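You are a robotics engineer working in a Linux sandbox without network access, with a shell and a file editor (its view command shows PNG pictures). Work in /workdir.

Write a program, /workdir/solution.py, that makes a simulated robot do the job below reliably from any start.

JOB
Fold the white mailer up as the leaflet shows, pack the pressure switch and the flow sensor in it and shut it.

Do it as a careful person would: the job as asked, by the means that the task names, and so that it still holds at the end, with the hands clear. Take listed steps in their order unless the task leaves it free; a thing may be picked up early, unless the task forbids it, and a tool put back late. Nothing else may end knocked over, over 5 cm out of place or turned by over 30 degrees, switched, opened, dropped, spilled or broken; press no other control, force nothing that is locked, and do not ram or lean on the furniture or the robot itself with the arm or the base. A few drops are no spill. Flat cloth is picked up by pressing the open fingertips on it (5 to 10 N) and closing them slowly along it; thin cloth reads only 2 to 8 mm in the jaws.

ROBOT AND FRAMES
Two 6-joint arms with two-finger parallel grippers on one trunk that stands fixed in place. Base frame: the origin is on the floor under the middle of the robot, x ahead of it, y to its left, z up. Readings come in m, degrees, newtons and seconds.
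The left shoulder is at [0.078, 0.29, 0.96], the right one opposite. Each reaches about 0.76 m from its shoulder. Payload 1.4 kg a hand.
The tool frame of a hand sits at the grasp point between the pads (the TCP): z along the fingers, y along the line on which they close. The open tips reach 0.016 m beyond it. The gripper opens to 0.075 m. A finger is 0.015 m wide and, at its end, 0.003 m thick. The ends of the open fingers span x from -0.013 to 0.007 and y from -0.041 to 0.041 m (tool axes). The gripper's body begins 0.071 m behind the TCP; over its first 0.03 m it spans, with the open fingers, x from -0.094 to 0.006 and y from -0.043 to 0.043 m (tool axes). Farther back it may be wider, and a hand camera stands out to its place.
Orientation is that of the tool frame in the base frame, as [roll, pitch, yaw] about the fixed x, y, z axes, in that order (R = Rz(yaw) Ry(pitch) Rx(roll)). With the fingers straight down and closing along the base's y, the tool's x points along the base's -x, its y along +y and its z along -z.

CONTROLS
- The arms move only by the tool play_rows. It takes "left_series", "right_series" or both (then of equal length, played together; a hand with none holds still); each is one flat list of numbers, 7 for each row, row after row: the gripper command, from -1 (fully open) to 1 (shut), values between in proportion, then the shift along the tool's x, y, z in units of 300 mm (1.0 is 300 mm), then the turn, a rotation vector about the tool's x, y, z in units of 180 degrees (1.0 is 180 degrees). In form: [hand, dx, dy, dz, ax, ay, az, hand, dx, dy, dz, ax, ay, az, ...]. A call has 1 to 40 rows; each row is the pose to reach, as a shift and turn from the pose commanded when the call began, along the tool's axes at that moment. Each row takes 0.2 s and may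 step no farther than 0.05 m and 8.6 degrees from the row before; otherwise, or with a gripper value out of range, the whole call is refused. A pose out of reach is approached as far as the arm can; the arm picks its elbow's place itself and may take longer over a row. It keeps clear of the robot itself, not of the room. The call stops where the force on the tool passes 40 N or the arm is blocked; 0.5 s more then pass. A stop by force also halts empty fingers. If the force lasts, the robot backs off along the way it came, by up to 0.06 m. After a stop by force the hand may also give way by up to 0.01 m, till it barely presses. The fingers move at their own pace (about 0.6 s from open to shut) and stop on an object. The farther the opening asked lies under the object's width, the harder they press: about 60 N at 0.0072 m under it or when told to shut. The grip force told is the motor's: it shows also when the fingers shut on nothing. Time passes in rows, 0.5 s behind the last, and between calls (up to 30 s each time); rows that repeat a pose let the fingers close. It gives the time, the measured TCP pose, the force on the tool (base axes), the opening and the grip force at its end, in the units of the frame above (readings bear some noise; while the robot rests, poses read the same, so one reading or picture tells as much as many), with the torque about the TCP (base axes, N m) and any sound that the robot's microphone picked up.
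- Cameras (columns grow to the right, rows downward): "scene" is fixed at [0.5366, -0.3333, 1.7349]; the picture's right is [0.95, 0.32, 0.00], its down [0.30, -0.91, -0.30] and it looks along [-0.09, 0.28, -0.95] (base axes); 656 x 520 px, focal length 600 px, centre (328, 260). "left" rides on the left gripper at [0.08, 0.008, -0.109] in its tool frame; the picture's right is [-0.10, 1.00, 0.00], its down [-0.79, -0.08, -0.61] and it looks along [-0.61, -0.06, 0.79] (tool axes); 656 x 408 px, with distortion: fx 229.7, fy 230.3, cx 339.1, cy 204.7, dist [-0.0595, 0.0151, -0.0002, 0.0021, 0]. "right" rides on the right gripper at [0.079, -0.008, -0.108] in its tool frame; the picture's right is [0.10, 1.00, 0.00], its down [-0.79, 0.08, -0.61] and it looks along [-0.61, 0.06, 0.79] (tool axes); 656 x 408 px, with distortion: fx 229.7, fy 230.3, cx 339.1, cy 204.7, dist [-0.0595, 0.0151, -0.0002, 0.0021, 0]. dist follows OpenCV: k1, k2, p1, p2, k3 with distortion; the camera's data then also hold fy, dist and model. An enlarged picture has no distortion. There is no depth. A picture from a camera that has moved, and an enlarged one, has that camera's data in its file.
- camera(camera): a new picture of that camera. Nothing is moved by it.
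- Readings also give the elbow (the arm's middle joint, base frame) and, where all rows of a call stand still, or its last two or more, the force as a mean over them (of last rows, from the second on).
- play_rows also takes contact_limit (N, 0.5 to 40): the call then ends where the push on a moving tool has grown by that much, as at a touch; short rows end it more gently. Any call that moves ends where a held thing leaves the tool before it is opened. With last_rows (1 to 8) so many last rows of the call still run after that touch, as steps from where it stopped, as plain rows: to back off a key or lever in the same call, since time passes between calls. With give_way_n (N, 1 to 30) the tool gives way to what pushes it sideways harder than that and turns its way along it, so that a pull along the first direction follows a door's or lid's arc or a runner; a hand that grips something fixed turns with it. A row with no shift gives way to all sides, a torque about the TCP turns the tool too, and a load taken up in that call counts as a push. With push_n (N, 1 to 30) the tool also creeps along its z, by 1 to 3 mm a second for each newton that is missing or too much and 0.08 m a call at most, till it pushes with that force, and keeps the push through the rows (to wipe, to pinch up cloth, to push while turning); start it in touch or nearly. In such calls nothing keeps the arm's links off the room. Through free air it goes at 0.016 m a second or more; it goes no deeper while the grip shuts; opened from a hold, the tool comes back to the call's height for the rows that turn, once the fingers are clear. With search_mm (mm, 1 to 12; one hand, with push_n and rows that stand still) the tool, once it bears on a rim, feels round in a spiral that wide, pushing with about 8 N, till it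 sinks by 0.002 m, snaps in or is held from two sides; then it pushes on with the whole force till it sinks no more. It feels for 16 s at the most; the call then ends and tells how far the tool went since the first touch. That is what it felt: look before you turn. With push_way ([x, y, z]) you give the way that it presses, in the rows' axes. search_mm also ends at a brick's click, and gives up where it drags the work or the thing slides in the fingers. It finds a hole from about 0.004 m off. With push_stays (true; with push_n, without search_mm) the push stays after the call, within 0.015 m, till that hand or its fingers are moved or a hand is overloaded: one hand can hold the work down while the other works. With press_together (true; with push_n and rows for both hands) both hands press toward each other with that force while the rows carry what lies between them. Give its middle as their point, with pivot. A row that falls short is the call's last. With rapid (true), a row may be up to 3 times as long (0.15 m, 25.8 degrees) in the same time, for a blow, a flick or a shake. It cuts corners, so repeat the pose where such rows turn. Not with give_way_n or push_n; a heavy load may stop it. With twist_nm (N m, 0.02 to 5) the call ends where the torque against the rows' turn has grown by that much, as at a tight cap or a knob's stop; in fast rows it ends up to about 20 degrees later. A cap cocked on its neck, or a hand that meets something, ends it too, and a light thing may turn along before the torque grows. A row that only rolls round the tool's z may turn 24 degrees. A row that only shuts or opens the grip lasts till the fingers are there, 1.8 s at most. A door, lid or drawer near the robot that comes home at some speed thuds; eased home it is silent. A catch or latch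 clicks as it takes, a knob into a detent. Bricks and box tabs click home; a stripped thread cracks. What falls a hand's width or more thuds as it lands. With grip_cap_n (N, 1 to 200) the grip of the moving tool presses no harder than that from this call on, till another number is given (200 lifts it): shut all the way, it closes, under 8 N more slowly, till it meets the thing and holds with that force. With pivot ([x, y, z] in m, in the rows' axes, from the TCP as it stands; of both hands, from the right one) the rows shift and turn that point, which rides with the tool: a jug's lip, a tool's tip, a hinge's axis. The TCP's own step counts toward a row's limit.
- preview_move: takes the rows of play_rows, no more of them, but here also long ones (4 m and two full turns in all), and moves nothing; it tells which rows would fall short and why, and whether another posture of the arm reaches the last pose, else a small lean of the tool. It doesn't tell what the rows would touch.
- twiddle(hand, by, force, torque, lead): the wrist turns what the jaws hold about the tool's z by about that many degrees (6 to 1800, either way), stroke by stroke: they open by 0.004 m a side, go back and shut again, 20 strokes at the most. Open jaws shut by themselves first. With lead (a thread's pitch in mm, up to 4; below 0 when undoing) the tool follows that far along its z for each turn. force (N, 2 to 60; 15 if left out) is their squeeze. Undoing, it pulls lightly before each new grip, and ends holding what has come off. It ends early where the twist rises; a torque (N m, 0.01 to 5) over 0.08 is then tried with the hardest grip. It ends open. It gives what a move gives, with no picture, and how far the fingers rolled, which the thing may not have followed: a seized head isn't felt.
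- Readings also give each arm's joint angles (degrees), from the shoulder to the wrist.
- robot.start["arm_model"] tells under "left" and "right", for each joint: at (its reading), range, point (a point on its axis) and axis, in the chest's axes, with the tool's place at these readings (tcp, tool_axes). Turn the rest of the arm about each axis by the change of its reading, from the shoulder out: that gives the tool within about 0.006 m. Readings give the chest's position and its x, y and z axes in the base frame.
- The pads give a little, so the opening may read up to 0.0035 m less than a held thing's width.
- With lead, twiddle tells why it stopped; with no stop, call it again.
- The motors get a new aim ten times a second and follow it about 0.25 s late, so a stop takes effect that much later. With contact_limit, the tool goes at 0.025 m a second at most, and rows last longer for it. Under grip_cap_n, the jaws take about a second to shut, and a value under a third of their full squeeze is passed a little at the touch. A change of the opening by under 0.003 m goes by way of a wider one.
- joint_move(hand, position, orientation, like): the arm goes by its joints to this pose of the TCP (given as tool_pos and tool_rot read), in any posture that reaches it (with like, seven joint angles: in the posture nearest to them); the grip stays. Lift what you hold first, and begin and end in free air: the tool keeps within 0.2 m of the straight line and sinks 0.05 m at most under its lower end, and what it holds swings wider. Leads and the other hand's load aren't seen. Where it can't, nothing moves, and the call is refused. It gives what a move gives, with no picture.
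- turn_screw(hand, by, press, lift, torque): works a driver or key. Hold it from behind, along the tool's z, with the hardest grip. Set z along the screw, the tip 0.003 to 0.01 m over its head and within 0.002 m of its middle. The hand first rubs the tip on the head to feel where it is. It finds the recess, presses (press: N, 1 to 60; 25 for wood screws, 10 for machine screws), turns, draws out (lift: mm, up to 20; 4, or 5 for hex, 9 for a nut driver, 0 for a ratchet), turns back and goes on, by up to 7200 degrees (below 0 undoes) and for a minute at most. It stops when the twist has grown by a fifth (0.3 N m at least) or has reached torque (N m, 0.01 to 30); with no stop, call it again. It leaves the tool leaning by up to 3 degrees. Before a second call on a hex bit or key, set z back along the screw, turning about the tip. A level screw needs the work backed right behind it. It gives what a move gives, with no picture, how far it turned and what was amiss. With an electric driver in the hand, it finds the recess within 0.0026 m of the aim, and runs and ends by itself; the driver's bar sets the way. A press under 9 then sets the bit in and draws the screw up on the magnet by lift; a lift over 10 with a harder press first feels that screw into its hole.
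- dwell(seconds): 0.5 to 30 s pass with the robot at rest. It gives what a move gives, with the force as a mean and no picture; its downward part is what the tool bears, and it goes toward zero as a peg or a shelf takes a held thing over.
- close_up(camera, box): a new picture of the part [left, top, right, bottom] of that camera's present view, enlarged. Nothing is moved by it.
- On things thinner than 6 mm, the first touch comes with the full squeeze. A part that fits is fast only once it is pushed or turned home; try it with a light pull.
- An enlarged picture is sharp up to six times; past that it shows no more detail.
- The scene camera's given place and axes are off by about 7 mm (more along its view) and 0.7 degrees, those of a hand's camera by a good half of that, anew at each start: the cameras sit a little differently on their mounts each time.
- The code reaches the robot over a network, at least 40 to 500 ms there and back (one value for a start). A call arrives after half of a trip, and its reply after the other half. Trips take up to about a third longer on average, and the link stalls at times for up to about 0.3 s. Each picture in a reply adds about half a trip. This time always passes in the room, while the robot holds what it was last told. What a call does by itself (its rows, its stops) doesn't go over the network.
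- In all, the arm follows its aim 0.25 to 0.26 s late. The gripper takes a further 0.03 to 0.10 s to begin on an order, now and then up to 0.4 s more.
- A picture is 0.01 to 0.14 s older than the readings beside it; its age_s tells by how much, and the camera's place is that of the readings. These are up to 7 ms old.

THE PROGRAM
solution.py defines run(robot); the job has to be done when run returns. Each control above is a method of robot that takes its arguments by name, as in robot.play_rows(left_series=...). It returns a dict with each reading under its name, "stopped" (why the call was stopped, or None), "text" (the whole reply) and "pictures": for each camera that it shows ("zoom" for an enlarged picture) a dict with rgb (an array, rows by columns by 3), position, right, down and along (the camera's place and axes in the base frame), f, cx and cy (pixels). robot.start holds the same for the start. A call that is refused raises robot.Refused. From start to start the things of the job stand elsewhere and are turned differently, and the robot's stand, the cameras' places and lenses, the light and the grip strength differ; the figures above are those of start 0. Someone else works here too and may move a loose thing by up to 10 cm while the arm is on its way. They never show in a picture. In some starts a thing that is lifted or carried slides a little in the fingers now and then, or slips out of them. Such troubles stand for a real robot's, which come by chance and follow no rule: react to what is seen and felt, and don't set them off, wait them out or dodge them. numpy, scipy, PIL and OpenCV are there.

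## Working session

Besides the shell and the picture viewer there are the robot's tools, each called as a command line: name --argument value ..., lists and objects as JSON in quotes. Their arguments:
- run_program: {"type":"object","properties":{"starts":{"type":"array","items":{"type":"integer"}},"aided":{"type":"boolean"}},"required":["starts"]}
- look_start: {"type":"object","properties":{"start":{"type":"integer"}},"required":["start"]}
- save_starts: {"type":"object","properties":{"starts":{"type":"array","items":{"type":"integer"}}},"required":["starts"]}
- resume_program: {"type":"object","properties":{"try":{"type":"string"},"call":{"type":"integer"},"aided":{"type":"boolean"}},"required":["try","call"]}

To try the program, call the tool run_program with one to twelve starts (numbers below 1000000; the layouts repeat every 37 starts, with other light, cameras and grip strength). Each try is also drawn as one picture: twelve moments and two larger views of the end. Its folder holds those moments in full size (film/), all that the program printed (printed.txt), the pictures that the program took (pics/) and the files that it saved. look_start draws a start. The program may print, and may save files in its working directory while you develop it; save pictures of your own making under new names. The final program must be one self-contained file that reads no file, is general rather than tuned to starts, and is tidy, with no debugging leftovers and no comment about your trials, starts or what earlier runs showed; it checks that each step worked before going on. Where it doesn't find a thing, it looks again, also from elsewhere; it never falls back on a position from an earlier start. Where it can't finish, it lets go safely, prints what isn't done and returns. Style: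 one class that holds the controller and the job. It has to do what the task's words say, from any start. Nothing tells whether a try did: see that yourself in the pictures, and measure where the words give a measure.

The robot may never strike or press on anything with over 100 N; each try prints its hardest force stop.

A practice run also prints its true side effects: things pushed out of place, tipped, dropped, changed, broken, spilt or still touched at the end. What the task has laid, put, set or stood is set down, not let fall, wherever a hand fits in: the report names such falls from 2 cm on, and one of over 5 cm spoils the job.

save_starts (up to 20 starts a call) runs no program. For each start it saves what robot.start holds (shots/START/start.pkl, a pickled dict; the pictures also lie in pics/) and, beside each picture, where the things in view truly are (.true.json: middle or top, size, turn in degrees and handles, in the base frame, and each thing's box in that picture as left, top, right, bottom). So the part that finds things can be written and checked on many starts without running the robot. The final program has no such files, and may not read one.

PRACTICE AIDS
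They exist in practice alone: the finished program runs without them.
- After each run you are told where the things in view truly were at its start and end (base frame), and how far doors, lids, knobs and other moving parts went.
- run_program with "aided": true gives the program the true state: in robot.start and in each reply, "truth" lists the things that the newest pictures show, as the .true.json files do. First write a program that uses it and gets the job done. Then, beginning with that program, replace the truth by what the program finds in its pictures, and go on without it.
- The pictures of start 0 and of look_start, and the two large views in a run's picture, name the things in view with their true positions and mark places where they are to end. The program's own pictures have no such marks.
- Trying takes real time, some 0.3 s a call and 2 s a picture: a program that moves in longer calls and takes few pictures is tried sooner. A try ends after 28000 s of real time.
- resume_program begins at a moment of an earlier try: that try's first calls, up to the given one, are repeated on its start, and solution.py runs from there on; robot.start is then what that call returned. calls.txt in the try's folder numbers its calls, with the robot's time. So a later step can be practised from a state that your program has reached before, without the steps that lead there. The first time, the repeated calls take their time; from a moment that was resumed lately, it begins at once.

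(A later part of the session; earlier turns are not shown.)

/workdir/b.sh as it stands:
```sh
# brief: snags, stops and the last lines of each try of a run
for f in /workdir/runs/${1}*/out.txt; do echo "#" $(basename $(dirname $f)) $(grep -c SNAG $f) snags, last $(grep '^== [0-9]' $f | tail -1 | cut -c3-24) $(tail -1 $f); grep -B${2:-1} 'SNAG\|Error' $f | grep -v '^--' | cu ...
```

run_program --starts '[21,17,4,1,14,10,20,31]' --aided true

```text
start 21: the program ran to its end; ended at 641 s after 268 calls; force stops 0; side effects: none; picture: runs/111_start21/film.png
truly, at the start (base frame, m): white mailer middle [0.272, 0.122, 0.741], turned -20.0 degrees; pressure switch middle [0.673, -0.011, 0.754], turned 109.0 degrees; white mailer inside top [0.273, 0.125, 0.743], turned -20.0 degrees; flow sensor middle [0.586, -0.033, 0.754], turned 99.0 degrees; white mailer back wall middle [0.3, 0.196, 0.741], turned to -0.0 degrees (shut 90.0, open 0.0); white mailer lid middle [0.327, 0.268, 0.741], turned to -0.0 degrees (shut 90.0, open 0.0); white mailer right lid wing middle [0.413, 0.237, 0.741], turned to 0.0 degrees (shut 90.0, open 0.0); white mailer right back ear middle [0.395, 0.159, 0.741], turned to 0.0 degrees (shut 90.0, open 0.0); white mailer left lid wing middle [0.241, 0.301, 0.741], turned to 0.0 degrees (shut 90.0, open 0.0); white mailer tuck flap middle [0.352, 0.337, 0.741], turned to -0.0 degrees (shut 90.0, open 0.0); white mailer left back ear middle [0.203, 0.23, 0.741], turned to 0.0 degrees (shut 90.0, open 0.0); white mailer right outer wall middle [0.376, 0.083, 0.741], turned to -0.0 degrees (shut 90.0, open 0.0); white mailer left outer wall middle [0.168, 0.16, 0.741], turned to -0.0 degrees (shut 90.0, open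 0.0); white mailer right wall top middle [0.405, 0.072, 0.741], turned to -0.0 degrees (shut 90.0, open 0.0); white mailer left wall top middle [0.139, 0.171, 0.741], turned to -0.0 degrees (shut 90.0, open 0.0); white mailer front wall middle [0.244, 0.048, 0.741], turned to 0.0 degrees (shut 90.0, open 0.0)
truly, at the end (base frame, m): white mailer middle [0.437, 0.118, 0.741], turned -86.0 degrees; pressure switch middle [0.679, -0.021, 0.754], turned 105.0 degrees; white mailer inside top [0.441, 0.119, 0.743], turned -86.0 degrees; flow sensor middle [0.591, -0.037, 0.754], turned 95.0 degrees; calibration tray middle [0.635, -0.031, 0.746], turned 101.0 degrees; white mailer right lid wing middle [0.505, 0.031, 0.846], turned to 0.1 degrees (shut 90.0, open 0.0); white mailer right wall top middle [0.443, 0.038, 0.797], turned to 83.6 degrees (shut 90.0, open 0.0); white mailer right outer wall middle [0.444, 0.035, 0.769], turned to 89.5 degrees (shut 90.0, open 0.0); white mailer right inner wall middle [0.443, 0.042, 0.771], turned to 95.6 degrees (shut 90.0, open 0.0); white mailer lid middle [0.498, 0.123, 0.846], turned to -7.0 degrees (shut 90.0, open 0.0); white mailer back wall middle [0.489, 0.122, 0.769], turned to 88.5 degrees (shut 90.0, open 0.0); white mailer tuck flap middle [0.508, 0.124, 0.919], turned to 0.3 degrees (shut 90.0, open 0.0); white mailer front wall middle [0.385, 0.115, 0.769], turned to 88.9 degrees (shut 90.0, open 0.0); white mailer left lid wing middle [0.491, 0.215, 0.846], turned to 0.2 degrees (shut 90.0, open 0.0); white mailer left inner wall middle [0.432, 0.195, 0.771], turned to 97.6 degrees (shut 90.0, open 0.0); white mailer left wall top middle [0.431, 0.198, 0.797], turned to 81.6 degrees (shut 90.0, open 0.0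)
truly, parts that move: white mailer back wall turns from 90 (shut) to 0 (open) degrees: -0 at the start, -0 to 92.8 on the way, 88.5 at the end; white mailer lid turns from 90 (shut) to 0 (open) degrees: -0 at the start, -10.8 to 3.8 on the way, -7 at the end; white mailer right lid wing turns from 90 (shut) to 0 (open) degrees: 0 at the start, 0 to 0.2 on the way, 0.1 at the end; white mailer right back ear turns from 90 (shut) to 0 (open) degrees: 0 at the start, -1.2 to 89.9 on the way, 89.4 at the end; white mailer left lid wing turns from 90 (shut) to 0 (open) degrees: 0 at the start, 0 to 0.5 on the way, 0.2 at the end; white mailer tuck flap turns from 90 (shut) to 0 (open) degrees: -0 at the start, -0 to 0.4 on the way, 0.3 at the end; white mailer left back ear turns from 90 (shut) to 0 (open) degrees: 0 at the start, 0 to 93.4 on the way, 89.4 at the end; white mailer right outer wall turns from 90 (shut) to 0 (open) degrees: -0 at the start, -0.1 to 90.4 on the way, 89.5 at the end
Trying to pack the first item: a place is out of reach.
Trying to pack the first item: a place is out of reach.
Trying to pack the first item: a place is out of reach.

start 17: the program ran to its end; ended at 817 s after 372 calls; force stops 0; side effects: none; picture: runs/111_start17/film.png
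truly, at the start (base frame, m): white mailer middle [0.251, 0.081, 0.741], turned -64.0 degrees; pressure switch middle [0.505, -0.068, 0.754], turned 139.0 degrees; white mailer inside top [0.254, 0.082, 0.743], turned -64.0 degrees; flow sensor middle [0.441, -0.131, 0.754], turned 129.0 degrees; white mailer lid middle [0.391, 0.149, 0.741], turned to -0.0 degrees (shut 90.0, open 0.0); white mailer right inner wall middle [0.326, -0.074, 0.741], turned to -0.0 degrees (shut 90.0, open 0.0); white mailer left lid wing middle [0.352, 0.232, 0.741], turned to 0.0 degrees (shut 90.0, open 0.0); white mailer back wall middle [0.322, 0.115, 0.741], turned to -0.0 degrees (shut 90.0, open 0.0); white mailer right wall top middle [0.313, -0.047, 0.741], turned to -0.0 degrees (shut 90.0, open 0.0); white mailer left back ear middle [0.276, 0.207, 0.741], turned to 0.0 degrees (shut 90.0, open 0.0); white mailer tuck flap middle [0.458, 0.181, 0.741], turned to -0.0 degrees (shut 90.0, open 0.0); white mailer right outer wall middle [0.299, -0.019, 0.741], turned to -0.0 degrees (shut 90.0, open 0.0); white mailer right front ear middle [0.226, -0.045, 0.741], turned to -0.0 degrees (shut 90.0, open 0.0); white mailer right lid wing middle [0.432, 0.067, 0.741], turned to 0.0 degrees (shut 90.0, open 0.0); white mailer right back ear middle [0.365, 0.023, 0.741], turned to 0.0 degrees (shut 90.0, open 0.0); white mailer left outer wall middle [0.202, 0.181, 0.741], turned to -0.0 degrees (shut 90.0, open 0.0)
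truly, at the end (base frame, m): white mailer middle [0.461, 0.128, 0.741], turned -82.0 degrees; white mailer left front ear middle [0.422, 0.203, 0.768], turned to 89.4 degrees (shut 90.0, open 0.0); white mailer left wall top middle [0.451, 0.207, 0.797], turned to 81.8 degrees (shut 90.0, open 0.0); white mailer left outer wall middle [0.45, 0.21, 0.769], turned to 89.5 degrees (shut 90.0, open 0.0); white mailer left inner wall middle [0.451, 0.203, 0.771], turned to 97.4 degrees (shut 90.0, open 0.0); white mailer left lid wing middle [0.454, 0.195, 0.775], turned to 103.3 degrees (shut 90.0, open 0.0); mailer leaflet middle [0.578, 0.368, 0.873], turned -55.0 degrees; white mailer front wall middle [0.41, 0.121, 0.769], turned to 89.4 degrees (shut 90.0, open 0.0); white mailer tuck flap middle [0.413, 0.121, 0.768], turned to 87.6 degrees (shut 90.0, open 0.0); white mailer lid middle [0.462, 0.128, 0.794], turned to 91.9 degrees (shut 90.0, open 0.0); white mailer back wall middle [0.512, 0.135, 0.769], turned to 90.8 degrees (shut 90.0, open 0.0); calibration tray middle [0.477, -0.099, 0.746], turned 135.0 degrees; white mailer right lid wing middle [0.472, 0.061, 0.775], turned to 103.3 degrees (shut 90.0, open 0.0); white mailer right front ear middle [0.443, 0.044, 0.768], turned to 89.4 degrees (shut 90.0, open 0.0); white mailer right wall top middle [0.472, 0.048, 0.797], turned to 81.5 degrees (shut 90.0, open 0.0); white mailer right inner wall middle [0.472, 0.052, 0.771], turned to 97.7 degrees (shut 90.0, open 0.0)
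truly, parts that move: white mailer lid turns from 90 (shut) to 0 (open) degrees: -0 at the start, -10.9 to 91.9 on the way, 91.9 at the end; white mailer right inner wall turns from 90 (shut) to 0 (open) degrees: -0 at the start, -0 to 108.1 on the way, 97.7 at the end; white mailer left lid wing turns from 90 (shut) to 0 (open) degrees: 0 at the start, 0 to 172 on the way, 103.3 at the end; white mailer back wall turns from 90 (shut) to 0 (open) degrees: -0 at the start, -0.1 to 94.2 on the way, 90.8 at the end; white mailer right wall top turns from 90 (shut) to 0 (open) degrees: -0 at the start, -0.4 to 98.9 on the way, 81.5 at the end; white mailer left back ear turns from 90 (shut) to 0 (open) degrees: 0 at the start, 0 to 97.8 on the way, 89.4 at the end; white mailer tuck flap turns from 90 (shut) to 0 (open) degrees: -0 at the start, -0 to 107 on the way, 87.6 at the end; white mailer right outer wall turns from 90 (shut) to 0 (open) degrees: -0 at the start, -0.1 to 90.2 on the way, 89.5 at the end
Trying to pack the first item: the flow sensor does not lie well in the mailer.
The mailer is folded, packed and shut.

start 4: the program ran to its end; ended at 725 s after 356 calls; force stops 0; side effects: none; picture: runs/111_start4/film.png
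truly, at the start (base frame, m): white mailer middle [0.319, 0.19, 0.741], turned -22.0 degrees; pressure switch middle [0.509, -0.093, 0.754], turned -32.0 degrees; white mailer inside top [0.321, 0.194, 0.743], turned -22.0 degrees; flow sensor middle [0.562, -0.021, 0.754], turned -42.0 degrees; white mailer back wall middle [0.349, 0.264, 0.741], turned to -0.0 degrees (shut 90.0, open 0.0); white mailer lid middle [0.377, 0.336, 0.741], turned to -0.0 degrees (shut 90.0, open 0.0); white mailer left back ear middle [0.253, 0.3, 0.741], turned to 0.0 degrees (shut 90.0, open 0.0); white mailer left lid wing middle [0.292, 0.37, 0.741], turned to 0.0 degrees (shut 90.0, open 0.0); white mailer right back ear middle [0.443, 0.224, 0.741], turned to 0.0 degrees (shut 90.0, open 0.0); white mailer right lid wing middle [0.463, 0.302, 0.741], turned to 0.0 degrees (shut 90.0, open 0.0); white mailer left outer wall middle [0.216, 0.231, 0.741], turned to -0.0 degrees (shut 90.0, open 0.0); white mailer tuck flap middle [0.405, 0.404, 0.741], turned to -0.0 degrees (shut 90.0, open 0.0); white mailer right outer wall middle [0.422, 0.149, 0.741], turned to -0.0 degrees (shut 90.0, open 0.0); white mailer left wall top middle [0.188, 0.243, 0.741], turned to -0.0 degrees (shut 90.0, open 0.0); white mailer front wall middle [0.29, 0.117, 0.741], turned to 0.0 degrees (shut 90.0, open 0.0); white mailer right wall top middle [0.451, 0.138, 0.741], turned to -0.0 degrees (shut 90.0, open 0.0)
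truly, at the end (base frame, m): white mailer middle [0.453, 0.129, 0.741], turned -81.0 degrees; white mailer left wall top middle [0.441, 0.209, 0.797], turned to 82.1 degrees (shut 90.0, open 0.0); white mailer left front ear middle [0.412, 0.204, 0.768], turned to 89.4 degrees (shut 90.0, open 0.0); white mailer left outer wall middle [0.44, 0.212, 0.769], turned to 89.5 degrees (shut 90.0, open 0.0); white mailer left inner wall middle [0.441, 0.205, 0.771], turned to 97.1 degrees (shut 90.0, open 0.0); white mailer left lid wing middle [0.444, 0.196, 0.775], turned to 103.3 degrees (shut 90.0, open 0.0); mailer leaflet middle [0.578, 0.427, 0.873], turned -45.0 degrees; white mailer front wall middle [0.402, 0.121, 0.769], turned to 89.2 degrees (shut 90.0, open 0.0); white mailer tuck flap middle [0.405, 0.122, 0.768], turned to 87.8 degrees (shut 90.0, open 0.0); white mailer lid middle [0.454, 0.13, 0.794], turned to 91.7 degrees (shut 90.0, open 0.0); white mailer back wall middle [0.504, 0.137, 0.769], turned to 91.0 degrees (shut 90.0, open 0.0); white mailer right lid wing middle [0.465, 0.063, 0.775], turned to 103.3 degrees (shut 90.0, open 0.0); white mailer right wall top middle [0.465, 0.05, 0.797], turned to 80.9 degrees (shut 90.0, open 0.0); white mailer right front ear middle [0.436, 0.046, 0.768], turned to 89.4 degrees (shut 90.0, open 0.0); white mailer right inner wall middle [0.465, 0.054, 0.771], turned to 98.3 degrees (shut 90.0, open 0.0); white mailer right outer wall middle [0.466, 0.047, 0.769], turned to 89.6 degrees (shut 90.0, open 0.0)
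truly, parts that move: white mailer back wall turns from 90 (shut) to 0 (open) degrees: -0 at the start, -0 to 91 on the way, 91 at the end; white mailer lid turns from 90 (shut) to 0 (open) degrees: -0 at the start, -8.6 to 91.7 on the way, 91.7 at the end; white mailer left back ear turns from 90 (shut) to 0 (open) degrees: 0 at the start, -0.5 to 90.2 on the way, 89.4 at the end; white mailer left lid wing turns from 90 (shut) to 0 (open) degrees: 0 at the start, -0.2 to 172 on the way, 103.3 at the end; white mailer right back ear turns from 90 (shut) to 0 (open) degrees: 0 at the start, -1.2 to 89.8 on the way, 89.5 at the end; white mailer right lid wing turns from 90 (shut) to 0 (open) degrees: 0 at the start, 0 to 172 on the way, 103.3 at the end; white mailer left outer wall turns from 90 (shut) to 0 (open) degrees: -0 at the start, -0 to 90 on the way, 89.5 at the end; white mailer tuck flap turns from 90 (shut) to 0 (open) degrees: -0 at the start, -0 to 113.8 on the way, 87.8 at the end
The mailer is folded, packed and shut.

start 1: the program ran to its end; ended at 830 s after 426 calls; force stops 0; side effects: mailer lid is still touched; mailer flap is still touched; picture: runs/111_start1/film.png
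truly, at the start (base frame, m): white mailer middle [0.258, 0.09, 0.741], turned -82.0 degrees; pressure switch middle [0.646, -0.076, 0.754], turned 28.0 degrees; white mailer inside top [0.262, 0.091, 0.743], turned -82.0 degrees; flow sensor middle [0.61, 0.006, 0.754], turned 18.0 degrees; white mailer left back ear middle [0.321, 0.202, 0.741], turned to 0.0 degrees (shut 90.0, open 0.0); white mailer left lid wing middle [0.401, 0.203, 0.741], turned to 0.0 degrees (shut 90.0, open 0.0); white mailer left outer wall middle [0.243, 0.2, 0.741], turned to -0.0 degrees (shut 90.0, open 0.0); white mailer left wall top middle [0.239, 0.231, 0.741], turned to -0.0 degrees (shut 90.0, open 0.0); white mailer back wall middle [0.337, 0.101, 0.741], turned to -0.0 degrees (shut 90.0, open 0.0); white mailer left inner wall middle [0.234, 0.26, 0.741], turned to -0.0 degrees (shut 90.0, open 0.0); white mailer lid middle [0.413, 0.112, 0.741], turned to -0.0 degrees (shut 90.0, open 0.0); white mailer left front ear middle [0.167, 0.181, 0.741], turned to -0.0 degrees (shut 90.0, open 0.0); white mailer tuck flap middle [0.486, 0.122, 0.741], turned to -0.0 degrees (shut 90.0, open 0.0); white mailer front wall middle [0.181, 0.079, 0.741], turned to 0.0 degrees (shut 90.0, open 0.0); white mailer right lid wing middle [0.427, 0.021, 0.741], turned to 0.0 degrees (shut 90.0, open 0.0); white mailer right back ear middle [0.349, 0.0, 0.741], turned to 0.0 degrees (shut 90.0, open 0.0)
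truly, at the end (base frame, m): white mailer middle [0.253, -0.363, 0.759], turned 156.0 degrees; pressure switch middle [0.282, -0.353, 0.754], turned -105.0 degrees; white mailer inside top [0.253, -0.366, 0.762], turned 156.0 degrees; flow sensor middle [0.254, -0.34, 0.762], turned -100.0 degrees; white mailer right lid wing middle [0.223, -0.353, 0.9], turned to 103.1 degrees (shut 90.0, open 0.0); white mailer tuck flap middle [0.291, -0.406, 0.952], turned to -2.1 degrees (shut 90.0, open 0.0); white mailer lid middle [0.274, -0.397, 0.881], turned to -24.1 degrees (shut 90.0, open 0.0); white mailer left lid wing middle [0.342, -0.406, 0.864], turned to 103.1 degrees (shut 90.0, open 0.0); white mailer back wall middle [0.252, -0.398, 0.809], turned to 82.6 degrees (shut 90.0, open 0.0); white mailer right back ear middle [0.187, -0.348, 0.82], turned to 89.4 degrees (shut 90.0, open 0.0); white mailer right wall top middle [0.205, -0.31, 0.826], turned to 80.9 degrees (shut 90.0, open 0.0); white mailer right inner wall middle [0.198, -0.322, 0.803], turned to 98.3 degrees (shut 90.0, open 0.0); white mailer right outer wall middle [0.191, -0.319, 0.803], turned to 89.5 degrees (shut 90.0, open 0.0); white mailer right front ear middle [0.202, -0.293, 0.787], turned to 89.4 degrees (shut 90.0, open 0.0); white mailer left wall top middle [0.347, -0.373, 0.783], turned to 82.4 degrees (shut 90.0, open 0.0); white mailer left inner wall middle [0.332, -0.382, 0.763], turned to 96.8 degrees (shut 90.0, open 0.0)
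truly, parts that move: white mailer left back ear turns from 90 (shut) to 0 (open) degrees: 0 at the start, -1.6 to 90.5 on the way, 89.4 at the end; white mailer left lid wing turns from 90 (shut) to 0 (open) degrees: 0 at the start, -0.1 to 172 on the way, 103.1 at the end; white mailer left outer wall turns from 90 (shut) to 0 (open) degrees: -0 at the start, -0 to 90.1 on the way, 89.5 at the end; white mailer left wall top turns from 90 (shut) to 0 (open) degrees: -0 at the start, -0 to 98.7 on the way, 82.4 at the end; white mailer back wall turns from 90 (shut) to 0 (open) degrees: -0 at the start, -0.1 to 97.2 on the way, 82.6 at the end; white mailer left inner wall turns from 90 (shut) to 0 (open) degrees: -0 at the start, -0 to 108.6 on the way, 96.8 at the end; white mailer lid turns from 90 (shut) to 0 (open) degrees: -0 at the start, -24.1 to 67.4 on the way, -24.1 at the end; white mailer left front ear turns from 90 (shut) to 0 (open) degrees: -0 at the start, -0.7 to 90.2 on the way, 89.4 at the end
Trying to fold the wings in and shut the lid: the mailer could not be made out.
Trying to fold the wings in and shut the lid: the mailer could not be made out.
Trying to fold the wings in and shut the lid: the mailer could not be made out.
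Trying to fold the wings in and shut the lid: the mailer could not be made out.
Trying to fold the wings in and shut the lid: the mailer could not be made out.
Not done: fold the wings in and shut the lid.

start 14: the program ran to its end; ended at 688 s after 338 calls; force stops 0; side effects: none; picture: runs/111_start14/film.png
truly, at the start (base frame, m): white mailer middle [0.365, 0.002, 0.741], turned -73.0 degrees; pressure switch middle [0.685, -0.111, 0.754], turned -123.0 degrees; white mailer inside top [0.369, 0.003, 0.743], turned -73.0 degrees; flow sensor middle [0.755, -0.166, 0.754], turned -133.0 degrees; white mailer left front ear middle [0.26, 0.076, 0.741], turned to -0.0 degrees (shut 90.0, open 0.0); white mailer left outer wall middle [0.332, 0.108, 0.741], turned to -0.0 degrees (shut 90.0, open 0.0); white mailer left wall top middle [0.323, 0.137, 0.741], turned to -0.0 degrees (shut 90.0, open 0.0); white mailer left inner wall middle [0.314, 0.166, 0.741], turned to -0.0 degrees (shut 90.0, open 0.0); white mailer front wall middle [0.29, -0.022, 0.741], turned to 0.0 degrees (shut 90.0, open 0.0); white mailer left back ear middle [0.408, 0.123, 0.741], turned to 0.0 degrees (shut 90.0, open 0.0); white mailer back wall middle [0.441, 0.025, 0.741], turned to -0.0 degrees (shut 90.0, open 0.0); white mailer right front ear middle [0.322, -0.119, 0.741], turned to -0.0 degrees (shut 90.0, open 0.0); white mailer left lid wing middle [0.487, 0.136, 0.741], turned to 0.0 degrees (shut 90.0, open 0.0); white mailer right outer wall middle [0.398, -0.104, 0.741], turned to -0.0 degrees (shut 90.0, open 0.0); white mailer lid middle [0.514, 0.048, 0.741], turned to -0.0 degrees (shut 90.0, open 0.0); white mailer right back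 ear middle [0.47, -0.073, 0.741], turned to 0.0 degrees (shut 90.0, open 0.0)
truly, at the end (base frame, m): white mailer middle [0.452, 0.024, 0.741], turned -89.0 degrees; white mailer left front ear middle [0.422, 0.104, 0.767], turned to 89.4 degrees (shut 90.0, open 0.0); white mailer left wall top middle [0.451, 0.104, 0.797], turned to 83.9 degrees (shut 90.0, open 0.0); white mailer left outer wall middle [0.451, 0.108, 0.769], turned to 89.5 degrees (shut 90.0, open 0.0); white mailer left inner wall middle [0.451, 0.101, 0.771], turned to 95.3 degrees (shut 90.0, open 0.0); mailer leaflet middle [0.619, 0.339, 0.873], turned -39.0 degrees; white mailer left lid wing middle [0.454, 0.092, 0.775], turned to 103.3 degrees (shut 90.0, open 0.0); white mailer left back ear middle [0.481, 0.105, 0.768], turned to 89.4 degrees (shut 90.0, open 0.0); white mailer right wall top middle [0.453, -0.056, 0.797], turned to 79.7 degrees (shut 90.0, open 0.0); white mailer right outer wall middle [0.453, -0.059, 0.769], turned to 89.6 degrees (shut 90.0, open 0.0); white mailer right inner wall middle [0.453, -0.052, 0.771], turned to 99.4 degrees (shut 90.0, open 0.0); white mailer front wall middle [0.401, 0.023, 0.769], turned to 90.5 degrees (shut 90.0, open 0.0); white mailer right lid wing middle [0.456, -0.043, 0.775], turned to 103.3 degrees (shut 90.0, open 0.0); white mailer tuck flap middle [0.404, 0.024, 0.768], turned to 85.8 degrees (shut 90.0, open 0.0); white mailer right back ear middle [0.483, -0.056, 0.768], turned to 89.4 degrees (shut 90.0, open 0.0); white mailer lid middle [0.455, 0.024, 0.794], turned to 93.5 degrees (shut 90.0, open 0.0)
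truly, parts that move: white mailer left front ear turns from 90 (shut) to 0 (open) degrees: -0 at the start, -0.6 to 89.8 on the way, 89.4 at the end; white mailer left outer wall turns from 90 (shut) to 0 (open) degrees: -0 at the start, -0 to 90.3 on the way, 89.5 at the end; white mailer left wall top turns from 90 (shut) to 0 (open) degrees: -0 at the start, -0 to 98.8 on the way, 83.9 at the end; white mailer left inner wall turns from 90 (shut) to 0 (open) degrees: -0 at the start, -0 to 108.9 on the way, 95.3 at the end; white mailer front wall turns from 90 (shut) to 0 (open) degrees: 0 at the start, 0 to 92.8 on the way, 90.5 at the end; white mailer left back ear turns from 90 (shut) to 0 (open) degrees: 0 at the start, -0.4 to 92.6 on the way, 89.4 at the end; white mailer back wall turns from 90 (shut) to 0 (open) degrees: -0 at the start, -0.1 to 92.8 on the way, 89.1 at the end; white mailer right front ear turns from 90 (shut) to 0 (open) degrees: -0 at the start, -0.6 to 89.9 on the way, 89.5 at the end
The mailer is folded, packed and shut.

start 10: the program ran to its end; ended at 505 s after 265 calls; force stops 0; side effects: none; picture: runs/111_start10/film.png
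truly, at the start (base frame, m): white mailer middle [0.327, 0.071, 0.741], turned -36.0 degrees; pressure switch middle [0.711, -0.062, 0.754], turned 151.0 degrees; white mailer inside top [0.33, 0.074, 0.743], turned -36.0 degrees; flow sensor middle [0.661, -0.137, 0.754], turned 141.0 degrees; white mailer left back ear middle [0.29, 0.194, 0.741], turned to 0.0 degrees (shut 90.0, open 0.0); white mailer back wall middle [0.374, 0.135, 0.741], turned to -0.0 degrees (shut 90.0, open 0.0); white mailer left outer wall middle [0.237, 0.136, 0.741], turned to -0.0 degrees (shut 90.0, open 0.0); white mailer left wall top middle [0.212, 0.154, 0.741], turned to -0.0 degrees (shut 90.0, open 0.0); white mailer left inner wall middle [0.188, 0.172, 0.741], turned to -0.0 degrees (shut 90.0, open 0.0); white mailer left front ear middle [0.199, 0.068, 0.741], turned to -0.0 degrees (shut 90.0, open 0.0); white mailer left lid wing middle [0.345, 0.252, 0.741], turned to 0.0 degrees (shut 90.0, open 0.0); white mailer front wall middle [0.281, 0.007, 0.741], turned to 0.0 degrees (shut 90.0, open 0.0); white mailer lid middle [0.419, 0.198, 0.741], turned to -0.0 degrees (shut 90.0, open 0.0); white mailer right front ear middle [0.365, -0.052, 0.741], turned to -0.0 degrees (shut 90.0, open 0.0); white mailer right back ear middle [0.456, 0.074, 0.741], turned to 0.0 degrees (shut 90.0, open 0.0); white mailer right outer wall middle [0.417, 0.006, 0.741], turned to -0.0 degrees (shut 90.0, open 0.0)
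truly, at the end (base frame, m): white mailer middle [0.425, 0.121, 0.741], turned -55.0 degrees; pressure switch middle [0.72, -0.037, 0.754], turned -179.0 degrees; white mailer inside top [0.429, 0.123, 0.743], turned -55.0 degrees; flow sensor middle [0.417, 0.148, 0.753], turned -145.0 degrees; white mailer left lid wing middle [0.422, 0.231, 0.846], turned to -0.4 degrees (shut 90.0, open 0.0); white mailer left wall top middle [0.379, 0.187, 0.797], turned to 80.4 degrees (shut 90.0, open 0.0); white mailer left outer wall middle [0.377, 0.189, 0.769], turned to 89.5 degrees (shut 90.0, open 0.0); white mailer left inner wall middle [0.381, 0.184, 0.771], turned to 98.8 degrees (shut 90.0, open 0.0); white mailer tuck flap middle [0.484, 0.162, 0.919], turned to 0.2 degrees (shut 90.0, open 0.0); white mailer lid middle [0.475, 0.156, 0.846], turned to -7.0 degrees (shut 90.0, open 0.0); white mailer back wall middle [0.468, 0.151, 0.769], turned to 88.5 degrees (shut 90.0, open 0.0); white mailer front wall middle [0.383, 0.091, 0.769], turned to 89.0 degrees (shut 90.0, open 0.0); mailer leaflet middle [0.628, 0.365, 0.873], turned -61.0 degrees; white mailer right wall top middle [0.471, 0.055, 0.797], turned to 81.6 degrees (shut 90.0, open 0.0); white mailer right lid wing middle [0.527, 0.08, 0.846], turned to 0.2 degrees (shut 90.0, open 0.0); white mailer right inner wall middle [0.469, 0.058, 0.771], turned to 97.6 degrees (shut 90.0, open 0.0)
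truly, parts that move: white mailer left back ear turns from 90 (shut) to 0 (open) degrees: 0 at the start, -2.4 to 92.7 on the way, 89.4 at the end; white mailer back wall turns from 90 (shut) to 0 (open) degrees: -0 at the start, -0.1 to 100.3 on the way, 88.5 at the end; white mailer left outer wall turns from 90 (shut) to 0 (open) degrees: -0 at the start, -0 to 90 on the way, 89.5 at the end; white mailer left wall top turns from 90 (shut) to 0 (open) degrees: -0 at the start, -0 to 98.6 on the way, 80.4 at the end; white mailer left inner wall turns from 90 (shut) to 0 (open) degrees: -0 at the start, -0 to 109.5 on the way, 98.8 at the end; white mailer left front ear turns from 90 (shut) to 0 (open) degrees: -0 at the start, -0.9 to 90 on the way, 89.4 at the end; white mailer left lid wing turns from 90 (shut) to 0 (open) degrees: 0 at the start, -0.9 to 1.4 on the way, -0.4 at the end; white mailer front wall turns from 90 (shut) to 0 (open) degrees: 0 at the start, 0 to 92.8 on the way, 89 at the end
Trying to pack the second item: the jaws missed the pressure switch.
Trying to pack the second item: the pressure switch cannot be grasped where it lies.
Trying to pack the second item: the pressure switch cannot be grasped where it lies.

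start 20: the program ran to its end; ended at 787 s after 475 calls; force stops 0; side effects: none; picture: runs/111_start20/film.png
truly, at the start (base frame, m): white mailer middle [0.482, 0.092, 0.741], turned -17.0 degrees; pressure switch middle [0.738, -0.186, 0.754], turned 65.0 degrees; white mailer inside top [0.483, 0.096, 0.743], turned -17.0 degrees; flow sensor middle [0.66, -0.141, 0.754], turned 55.0 degrees; white mailer front wall middle [0.459, 0.017, 0.741], turned to 0.0 degrees (shut 90.0, open 0.0); white mailer left front ear middle [0.361, 0.048, 0.741], turned to -0.0 degrees (shut 90.0, open 0.0); white mailer right front ear middle [0.557, -0.012, 0.741], turned to -0.0 degrees (shut 90.0, open 0.0); white mailer left lid wing middle [0.439, 0.269, 0.741], turned to 0.0 degrees (shut 90.0, open 0.0); white mailer left outer wall middle [0.375, 0.124, 0.741], turned to -0.0 degrees (shut 90.0, open 0.0); white mailer left wall top middle [0.346, 0.133, 0.741], turned to -0.0 degrees (shut 90.0, open 0.0); white mailer tuck flap middle [0.549, 0.312, 0.741], turned to -0.0 degrees (shut 90.0, open 0.0); white mailer left inner wall middle [0.317, 0.142, 0.741], turned to -0.0 degrees (shut 90.0, open 0.0); white mailer right outer wall middle [0.588, 0.06, 0.741], turned to -0.0 degrees (shut 90.0, open 0.0); white mailer left back ear middle [0.406, 0.196, 0.741], turned to 0.0 degrees (shut 90.0, open 0.0); mailer leaflet middle [0.704, 0.463, 0.873], turned -58.0 degrees; white mailer lid middle [0.527, 0.242, 0.741], turned to -0.0 degrees (shut 90.0, open 0.0)
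truly, at the end (base frame, m): white mailer middle [0.452, 0.089, 0.741], turned -66.0 degrees; pressure switch middle [0.738, -0.186, 0.754], turned 65.0 degrees; white mailer inside top [0.456, 0.091, 0.743], turned -66.0 degrees; flow sensor middle [0.443, 0.118, 0.753], turned 24.0 degrees; calibration tray middle [0.698, -0.165, 0.746], turned 61.0 degrees; white mailer right lid wing middle [0.545, 0.03, 0.846], turned to 0.1 degrees (shut 90.0, open 0.0); white mailer right wall top middle [0.485, 0.016, 0.797], turned to 83.4 degrees (shut 90.0, open 0.0); white mailer right outer wall middle [0.486, 0.013, 0.769], turned to 89.5 degrees (shut 90.0, open 0.0); white mailer left lid wing middle [0.47, 0.198, 0.846], turned to 0.4 degrees (shut 90.0, open 0.0); white mailer right inner wall middle [0.483, 0.02, 0.771], turned to 95.8 degrees (shut 90.0, open 0.0); white mailer left wall top middle [0.419, 0.163, 0.797], turned to 81.0 degrees (shut 90.0, open 0.0); white mailer left outer wall middle [0.418, 0.166, 0.769], turned to 89.5 degrees (shut 90.0, open 0.0); white mailer left inner wall middle [0.421, 0.159, 0.771], turned to 98.1 degrees (shut 90.0, open 0.0); white mailer lid middle [0.508, 0.114, 0.846], turned to -6.0 degrees (shut 90.0, open 0.0); white mailer back wall middle [0.5, 0.111, 0.769], turned to 87.6 degrees (shut 90.0, open 0.0); white mailer tuck flap middle [0.518, 0.119, 0.919], turned to 0.1 degrees (shut 90.0, open 0.0)
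truly, parts that move: white mailer front wall turns from 90 (shut) to 0 (open) degrees: 0 at the start, 0 to 92.8 on the way, 89 at the end; white mailer left front ear turns from 90 (shut) to 0 (open) degrees: -0 at the start, -0.8 to 93.6 on the way, 89.4 at the end; white mailer right front ear turns from 90 (shut) to 0 (open) degrees: -0 at the start, -0.8 to 89.9 on the way, 89.4 at the end; white mailer left lid wing turns from 90 (shut) to 0 (open) degrees: 0 at the start, 0 to 1.4 on the way, 0.4 at the end; white mailer left outer wall turns from 90 (shut) to 0 (open) degrees: -0 at the start, -0 to 90.2 on the way, 89.5 at the end; white mailer left wall top turns from 90 (shut) to 0 (open) degrees: -0 at the start, -0 to 99.1 on the way, 81 at the end; white mailer tuck flap turns from 90 (shut) to 0 (open) degrees: -0 at the start, -0 to 0.1 on the way, 0.1 at the end; white mailer left inner wall turns from 90 (shut) to 0 (open) degrees: -0 at the start, -0 to 109.3 on the way, 98.1 at the end
Trying to pack the first item: the jaws missed the flow sensor.
Trying to pack the second item: a place is out of reach.
Trying to pack the second item: a place is out of reach.

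start 31: the program ran to its end; ended at 769 s after 342 calls; force stops 0; side effects: mailer lid is still touched; mailer flap is still touched; mailer right side is still touched; picture: runs/111_start31/film.png
truly, at the start (base frame, m): white mailer middle [0.375, 0.07, 0.741], turned -65.0 degrees; pressure switch middle [0.634, -0.219, 0.754], turned -100.0 degrees; white mailer inside top [0.379, 0.072, 0.743], turned -65.0 degrees; flow sensor middle [0.721, -0.241, 0.754], turned -110.0 degrees; white mailer front wall middle [0.303, 0.038, 0.741], turned to 0.0 degrees (shut 90.0, open 0.0); white mailer left front ear middle [0.262, 0.131, 0.741], turned to -0.0 degrees (shut 90.0, open 0.0); white mailer left outer wall middle [0.329, 0.171, 0.741], turned to -0.0 degrees (shut 90.0, open 0.0); white mailer left wall top middle [0.316, 0.199, 0.741], turned to -0.0 degrees (shut 90.0, open 0.0); white mailer back wall middle [0.447, 0.103, 0.741], turned to -0.0 degrees (shut 90.0, open 0.0); white mailer left back ear middle [0.403, 0.196, 0.741], turned to 0.0 degrees (shut 90.0, open 0.0); white mailer left inner wall middle [0.303, 0.227, 0.741], turned to -0.0 degrees (shut 90.0, open 0.0); white mailer right front ear middle [0.347, -0.055, 0.741], turned to -0.0 degrees (shut 90.0, open 0.0); white mailer right outer wall middle [0.421, -0.031, 0.741], turned to -0.0 degrees (shut 90.0, open 0.0); white mailer right back ear middle [0.488, 0.01, 0.741], turned to 0.0 degrees (shut 90.0, open 0.0); white mailer right wall top middle [0.434, -0.059, 0.741], turned to -0.0 degrees (shut 90.0, open 0.0); white mailer lid middle [0.517, 0.135, 0.741], turned to -0.0 degrees (shut 90.0, open 0.0)
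truly, at the end (base frame, m): white mailer middle [0.248, -0.357, 0.765], turned 158.0 degrees; pressure switch middle [0.3, -0.355, 0.756], turned 94.0 degrees; white mailer inside top [0.247, -0.36, 0.769], turned 158.0 degrees; flow sensor middle [0.26, -0.333, 0.762], turned 128.0 degrees; white mailer tuck flap middle [0.276, -0.399, 0.961], turned to -2.1 degrees (shut 90.0, open 0.0); white mailer lid middle [0.263, -0.39, 0.89], turned to -24.9 degrees (shut 90.0, open 0.0); white mailer right lid wing middle [0.21, -0.348, 0.905], turned to 103.2 degrees (shut 90.0, open 0.0); white mailer left lid wing middle [0.332, -0.397, 0.877], turned to 103.2 degrees (shut 90.0, open 0.0); white mailer back wall middle [0.245, -0.392, 0.816], turned to 82.2 degrees (shut 90.0, open 0.0); white mailer right back ear middle [0.178, -0.344, 0.823], turned to 89.4 degrees (shut 90.0, open 0.0); white mailer right wall top middle [0.195, -0.305, 0.829], turned to 79.2 degrees (shut 90.0, open 0.0); white mailer right inner wall middle [0.189, -0.317, 0.806], turned to 99.9 degrees (shut 90.0, open 0.0); white mailer right outer wall middle [0.182, -0.315, 0.806], turned to 89.5 degrees (shut 90.0, open 0.0); white mailer left back ear middle [0.323, -0.402, 0.789], turned to 89.4 degrees (shut 90.0, open 0.0); white mailer left wall top middle [0.34, -0.364, 0.795], turned to 80.4 degrees (shut 90.0, open 0.0); white mailer left inner wall middle [0.328, -0.373, 0.774], turned to 98.7 degrees (shut 90.0, open 0.0)
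truly, parts that move: white mailer front wall turns from 90 (shut) to 0 (open) degrees: 0 at the start, 0 to 92.8 on the way, 82.1 at the end; white mailer left front ear turns from 90 (shut) to 0 (open) degrees: -0 at the start, -0.8 to 89.7 on the way, 89.7 at the end; white mailer left outer wall turns from 90 (shut) to 0 (open) degrees: -0 at the start, -0 to 90.2 on the way, 89.5 at the end; white mailer left wall top turns from 90 (shut) to 0 (open) degrees: -0 at the start, -0 to 97.6 on the way, 80.4 at the end; white mailer back wall turns from 90 (shut) to 0 (open) degrees: -0 at the start, -0.1 to 92.7 on the way, 82.2 at the end; white mailer left back ear turns from 90 (shut) to 0 (open) degrees: 0 at the start, -0.3 to 92.7 on the way, 89.4 at the end; white mailer left inner wall turns from 90 (shut) to 0 (open) degrees: -0 at the start, -0 to 109.6 on the way, 98.7 at the end; white mailer right front ear turns from 90 (shut) to 0 (open) degrees: -0 at the start, -0.8 to 90 on the way, 89.4 at the end
Trying to fold the wings in and shut the lid: the mailer could not be made out.
Trying to fold the wings in and shut the lid: the mailer could not be made out.
Trying to fold the wings in and shut the lid: the mailer could not be made out.
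Trying to fold the wings in and shut the lid: the mailer could not be made out.
Trying to fold the wings in and shut the lid: the mailer could not be made out.
Not done: fold the wings in and shut the lid.
```

```bash
cd /workdir && sh b.sh 111 | cut -c1-220
```

```text
# 111_start1 1 snags, last 13 fold the wings in == end t=822 cpu=168
394 inspect: box(360, -132, -109, 15) back=87 lid=-8 tuck=-2 LOOK 0.21/143* front~89(82) back~91(87) lid~91(-8) tuck~90(-2) wingL~95(103) wingR~95(103)
394 do_job: L(-378 -230 192)-1-3-1 o0.0 F1 R(394 -158 189)+2-3+1 o2.2 F1 SNAG the mailer could not be made out ['shut_lid', 'inspect', 'make_out']
# 111_start10 4 snags, last 11 pack the second it == end t=504 cpu=91
   ! 235 stopped stopped in row 17 (right hand): the held thing left the tool
237 do_job: L(-323 3 192)+1+3-1 o0.0 F0 R(298 140 53)-1-2-4 o0.0 F6 front? back? SNAG the jaws missed the pressure switch ['pack_next', 'pick']
== 11 pack the second item t=479 cpu=88
247 do_job: L(-323 4 192)+1+0-1 o0.0 F1 R(311 -440 189)-0-0+1 o0.0 F2 SNAG the pressure switch cannot be grasped where it lies ['pack_next', 'clear_way', 'grasp_for']
== 11 pack the second item t=492 cpu=89
256 do_job: L(-323 4 192)-1+2-1 o0.0 F1 R(312 -438 189)+1-0+2 o0.0 F2 SNAG the pressure switch cannot be grasped where it lies ['pack_next', 'clear_way', 'grasp_for']
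== 11 pack the second item t=504 cpu=90
265 do_job: L(-323 3 192)-1+2-2 o0.0 F1 R(313 -437 189)+2+1+0 o0.0 F3 SNAG the pressure switch cannot be grasped where it lies ['pack_next', 'clear_way', 'grasp_for']
! 235 stopped stopped in row 17 (right hand): the held thing left the tool
# 111_start14 0 snags, last 13 fold the wings in == end t=688 cpu=117
# 111_start17 1 snags, last 13 fold the wings in == end t=817 cpu=116
297 pack_next: R(-26 3 95)+1-0-3 o36.7 F1
299 do_job: L(-234 60 189)-1-1+2 o0.0 F1 R(-26 3 95)+1-0-3 o36.7 F1 SNAG the flow sensor does not lie well in the mailer ['pack_next']
# 111_start20 4 snags, last 11 pack the second it == end t=786 cpu=138
415 leave: R(81 -60 75)-1+2-1 o31.7 F2
420 do_job: L(-358 -69 190)-0+1+0 o0.0 F0 R(289 109 53)-1-0-0 o0.0 F3 SNAG the jaws missed the flow sensor ['pack_next', 'pick']
== 11 pack the second item t=747 cpu=134
453 do_job: L(-356 -72 190)+2-4-2 o0.0 F1 R(376 109 71)+2-3+0 o74.9 F2 front? SNAG a place is out of reach ['pack_next', 'pick', 'go']
== 11 pack the second item t=764 cpu=135
464 do_job: L(-356 -73 190)+1-2+2 o0.0 F3 R(376 107 71)-0+3+3 o74.9 F1 front? SNAG a place is out of reach ['pack_next', 'pick', 'go']
== 11 pack the second item t=780 cpu=137
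475 do_job: L(-355 -73 190)-1-0+0 o0.0 F2 R(377 107 71)-0-2+1 o74.9 F2 front? SNAG a place is out of reach ['pack_next', 'pick', 'go']
# 111_start21 4 snags, last 10 pack the first ite == end t=638 cpu=91
216 leave: R(88 -61 75)-1+0-1 o31.7 F4 box(4, -3, 0, 0)
220 do_job: L(-284 -173 192)-1+1+0 o0.0 F1 R(178 136 70)+1+4+4 o75.0 F5 SNAG a place is out of reach ['pack_next', 'pick', 'go']
== 10 pack the first item t=564 cpu=79
236 do_job: L(-289 -170 192)+1-1+2 o0.0 F1 R(176 134 70)-0+3+1 o75.0 F7 SNAG a place is out of reach ['pack_next', 'pick', 'go']
== 10 pack the first item t=595 cpu=83
252 do_job: L(-289 -170 192)+0-1+1 o0.0 F1 R(176 135 70)+0+1-2 o74.7 F2 SNAG a place is out of reach ['pack_next', 'pick', 'go']
== 10 pack the first item t=627 cpu=87
268 do_job: L(-289 -170 192)+1-1+0 o0.0 F1 R(175 136 70)-0+3+1 o75.0 F7 SNAG a place is out of reach ['pack_next', 'pick', 'go']
# 111_start31 1 snags, last 13 fold the wings in == end t=762 cpu=159
310 inspect: box(411, -227, -115, 24) lid=-16 tuck=-2 front? LOOK 0.11/68* front~91 lid~91(-16) tuck~90(-2) wingL~95(103) wingR~95(103)
310 do_job: L(-315 -203 188)+3-0+3 o0.0 F2 R(451 -229 189)+3+4-1 o2.4 F3 front? SNAG the mailer could not be made out ['shut_lid', 'inspect', 'make_out']
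# 111_start4 0 snags, last 13 fold the wings in == end t=724 cpu=108
```

```bash
cd /workdir && cat src/d_acts.py | sed -n 270,423p
```

```text
def clamping(side):
    """The jaws close on the double wall while they rise, so that the tab gets over the floor."""
    return [wall_jaws(side, *numbers) for numbers in ((66, 29, 2, 20), (71, 33, 4, 10), (80, 37, 6), (80, 37, 6), (80, 34, 0))]


def squaring_front(side, angle):
    """The jaws turn the front wall from that angle till its ears stand on the floor."""
    return [led(slant_front_hold(side, {"front": a}), press=8) for a in (*np.linspace(angle, 95, 6), 95)] + [{"front": 92, ("front ear", side): 88}]


def easing_walls(ear_pinch):
    """Front and back wall lean a little inward when their ears stand on the floor; both hands set them upright."""
    pinch = led(ear_pinch, refold("back", {"back": 92.7}, back=88))
    front = led(slant_front_hold(-pinch.side, {"front": 88}), press=8)
    return [(pinch, front)] * 3 + [{"front": 88, "back": 88}]


def locking(side, press):
    """The jaws press down on the double wall; once they slip, they drag its tab into the slot."""
    return [wall_jaws(side, 80, 33, 0, 0, (0, -press))] * 2


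def off_side(side):
    return [wall_jaws(side, 65, 30, 0, 30)] * 2 + [led(wall_jaws(side, 65, 90, 0, 30), pose(-30 * Y))]


Grasp = namedtuple("Grasp", "hand lean short opening awkward")


def all_grasps():
    """The hand's poses on an item, in the item's frame, from the handiest to the most awkward."""
    leans = (*range(-10, 41, 7), 43, 47, 50)
    end, skew, lean, cant, short = np.array(list(itertools.product((0, 180), range(-35, 36, 5), leans, range(-15, 16, 5), (0, 6, 12, 18))), float).T
    hands = turn(Z, skew) @ turn(X, cant) @ turn(Y, -lean) @ aim(0 * Z, -Z, -X)
    tips = hands[:, :3, 2] * (10, 10, 0) + np.outer(-short, X) + np.outer(4 + np.abs(cant) / 4, Z)
    awkward = (skew / 12) ** 2 + (cant / 8) ** 2 + ((lean - 32) / 20) ** 2 + short / 5
    return Grasp(*(column[np.argsort(awkward)] for column in (turn(Z, end) @ pose(tips) @ hands, lean, short, 57 + np.abs(skew) / 2, awkward)))


GRASPS = all_grasps()
BAYS = (-26, 26)


def picking(hand, opening):
    """The right hand comes down on an item, takes it and lifts it; backward, this sets it down."""
    over = Move(RIGHT, pose(25 * Z) @ hand, opening)
    return [led(backed(over, 40, opening), pose(10 * Z)), over, Move(RIGHT, hand, opening)] + [Move(RIGHT, hand)] * 6 + [Move(RIGHT, pose(45 * Z) @ hand)]


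def stowing(u, grasp=Grasp(*(column[0] for column in GRASPS)), width=32):
    """The right hand sets an item down in the mailer, lengthwise from front to back; one that hangs askew turns flat in the jaws."""
    def jaws(height, opening=0, press=0):
        return Move(RIGHT, aim((u, 8 - 0.8 * grasp.short, height), leaning(90, np.clip(grasp.lean, 30, 42 - grasp.short / 2)), -Y), opening, -press * Z)

    return ([led(jaws(105), pose(-15 * Y)), jaws(80), jaws(18), jaws(9), jaws(9, 0, 4), jaws(9, 0, 4), jaws(9, 0, 1)]
            + [jaws(9, width + 10)] * 3 + [led(jaws(95, width + 10), pose(-5 * Y))])


def swinging_tuck(shape):
    """The right hand takes the tuck from the side and turns it over, while the left one holds the lid."""
    def pinch(angle):
        return Move(RIGHT, in_panel("tuck", {**shape, "tuck": angle}, (40, 226), (-cos(12), -sin(12)), (0, -1)))

    begun = shape.get("tuck", 0)
    return (taking(pinch(begun), 70, 38) + [led(lid_hold(LEFT, shape), press=6)] + [pinch(a) for a in (*np.linspace(begun, 104, 8), 90, 75, 60)]
            + leaving(pinch(53), 70, 30) + [{"tuck": 53}])


def wing_jaws(side, shape, u, ahead, opening=0, v=None):
    """The pushing finger's tip at u, so far ahead of the lid; the other finger is behind it."""
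    spot = (side * u, v or 143 + (u - 52) * 0.3)
    return Move(side, in_panel("lid", shape, spot, (-side * cos(32), -sin(32)), (0, -1), ahead - opening / 2), opening)


def swinging_wing(side, shape, holds):
    """The jaws take a wing and swing it round its crease."""
    def pinch(angle):
        return Move(side, in_panel(("wing", side), {**shape, ("wing", side): angle}, (side * 92, 146), (-side * cos(24), -sin(24)), (0, -1)))

    begun = shape.get(("wing", side), 0)
    return (taking(pinch(begun), 75, 38) + [led(hold, press=4) for hold in holds] + [pinch(a) for a in (*np.linspace(begun, 90, 7), 75, 60)]
            + leaving(pinch(48), 50, 22) + [{("wing", side): 47}])


def flattening_wing(side, shape, holds):
    """A finger sweeps the wing on, and the jaws end up pressing it flat on the lid."""
    def jaws(a):
        reach = np.interp(shape["lid"], (15, 45), (30, 16)) * sin(a)
        move = wing_jaws(side, shape, 72 + 30 * cos(a), reach - 4 * cos(a), reach + 24, np.interp(a, (90, 160), (149, 143)))
        return move._replace(force=-2 * side * (a > 80) * sin(a) * X)

    return ([wing_jaws(side, shape, 135, 30, 36, 170), wing_jaws(side, shape, 118, 17, 42, 160)]
            + [(jaws(a), *(braced(hold, jaws(a), 6) for hold in holds)) for a in range(40, 161, 20)]
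            + [wing_jaws(side, shape, 50, 7, 24)] + [(wing_hold(side, shape), *map(led, holds))] * 3 + [{("wing", side): 172}])


def wing_hold(side, shape):
    return wing_jaws(side, shape, 52, 1.5)


def tilting_lid(shape):
    """Both hands bring the lid forward till the roots of its wings are between the side walls."""
    return [beat for lid in np.linspace(shape["lid"], 44, 4)[1:]
            for beat in ({"lid": lid}, tuple(wing_hold(side, {**shape, "lid": lid}) for side in HANDS))]


def off_wing(side, shape):
    return [wing_jaws(side, shape, *numbers) for numbers in ((52, 1.5), (55, 9, 18), (62, 14, 26), (80, 14, 26, 160), (125, 10, 26, 185))] + [{("wing", side): 95}]


TUCK_U = 17  # Beside the front wall's thumb notch.


def astride(front_finger, lean, opening, force):
    """The right hand with one finger ahead of the other, the front one at a point."""
    hand = pose(front_finger) @ turn(X, lean) @ aim(opening / 2 * Y, leaning(180, 20), X)
    return Move(RIGHT, hand, opening, np.array(force, float))


def tuck_jaws(shape, lean, gap, force=(0, 0, 0), behind=0):
    """One finger on the outside of the tuck, the other one that gap behind the lid."""
    front = off_panel("tuck", shape, (TUCK_U, 242), CARD / 2 + behind)
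    normal = folded("lid", shape)[:3, 2]
    span = (off_panel("lid", shape, (0, 150), CARD / 2) - front) @ normal / (turn(X, lean)[:3, 1] @ normal)
    return astride(front, lean, min(72, max(0, span) + gap), force)


def folding_tuck(hold, shape):
    def jaws(a):
        force = np.interp(a, (60, 105), (1, 4)) * np.array([0, -cos(0.85 * a + 42), -sin(0.85 * a + 42)])
        return tuck_jaws({**shape, "tuck": a}, 20, np.interp(a, (50, 80), (8, 0)), force)

    start = tuck_jaws({**shape, "tuck": 42}, 20, 16, behind=6)
    return [backed(start, 40, start.opening), start] + [(jaws(a), braced(hold, jaws(a), 3)) for a in range(45, 106, 15)] + [{"tuck": 108}]


def lowering_lid(hold, shape):
    """Both hands swing the lid down till the tuck's edge is inside the front wall."""
    jaws = {lid: tuck_jaws({**shape, "lid": lid, "tuck": 113}, 20 + 0.6 * (lid - 43), 3, (0, 3, -2)) for lid in (43, 50, 57, 63, 68)}
    return [(move, braced(led(hold, refold("lid", shape, lid=lid)), move, 2)) for lid, move in jaws.items()] + [{"lid": 68}]


def shutting(hold, shape):
    """The right hand's back finger takes the lid over and presses it home; its front finger then sets the front wall upright."""
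    def finger(lid, press, lean=5, opening=55):
        tip = off_panel("lid", {**shape, "lid": lid}, (TUCK_U, 174.6), CARD / 2)
        return astride(tip - opening * turn(X, lean)[:3, 1], lean, opening, -press * Z)

    def drawn(distance, rise):
        return led(backed(hold, distance, 18), pose(-rise * folded("lid", shape)[:3, 2]))

    return ([(finger(69, 4, 30, 44), led(hold)), finger(69, 4, 15, 50), finger(69, 4), drawn(0, 5), drawn(10, 6), drawn(50, 10), drawn(70, 20)]
            + [finger(78, 5), finger(85, 6), finger(90, 8), finger(92, 12), finger(92, 12), finger(92, 10, 18, 58)] + [finger(92, 10, 18, 37)] * 3
            + [finger(92, 6, 18, 58), finger(88, 0, 18, 58), finger(45, 0, 18, 58), {"lid": 91, "tuck": 90, ("wing", LEFT): 95, ("wing", RIGHT): 95}])
```

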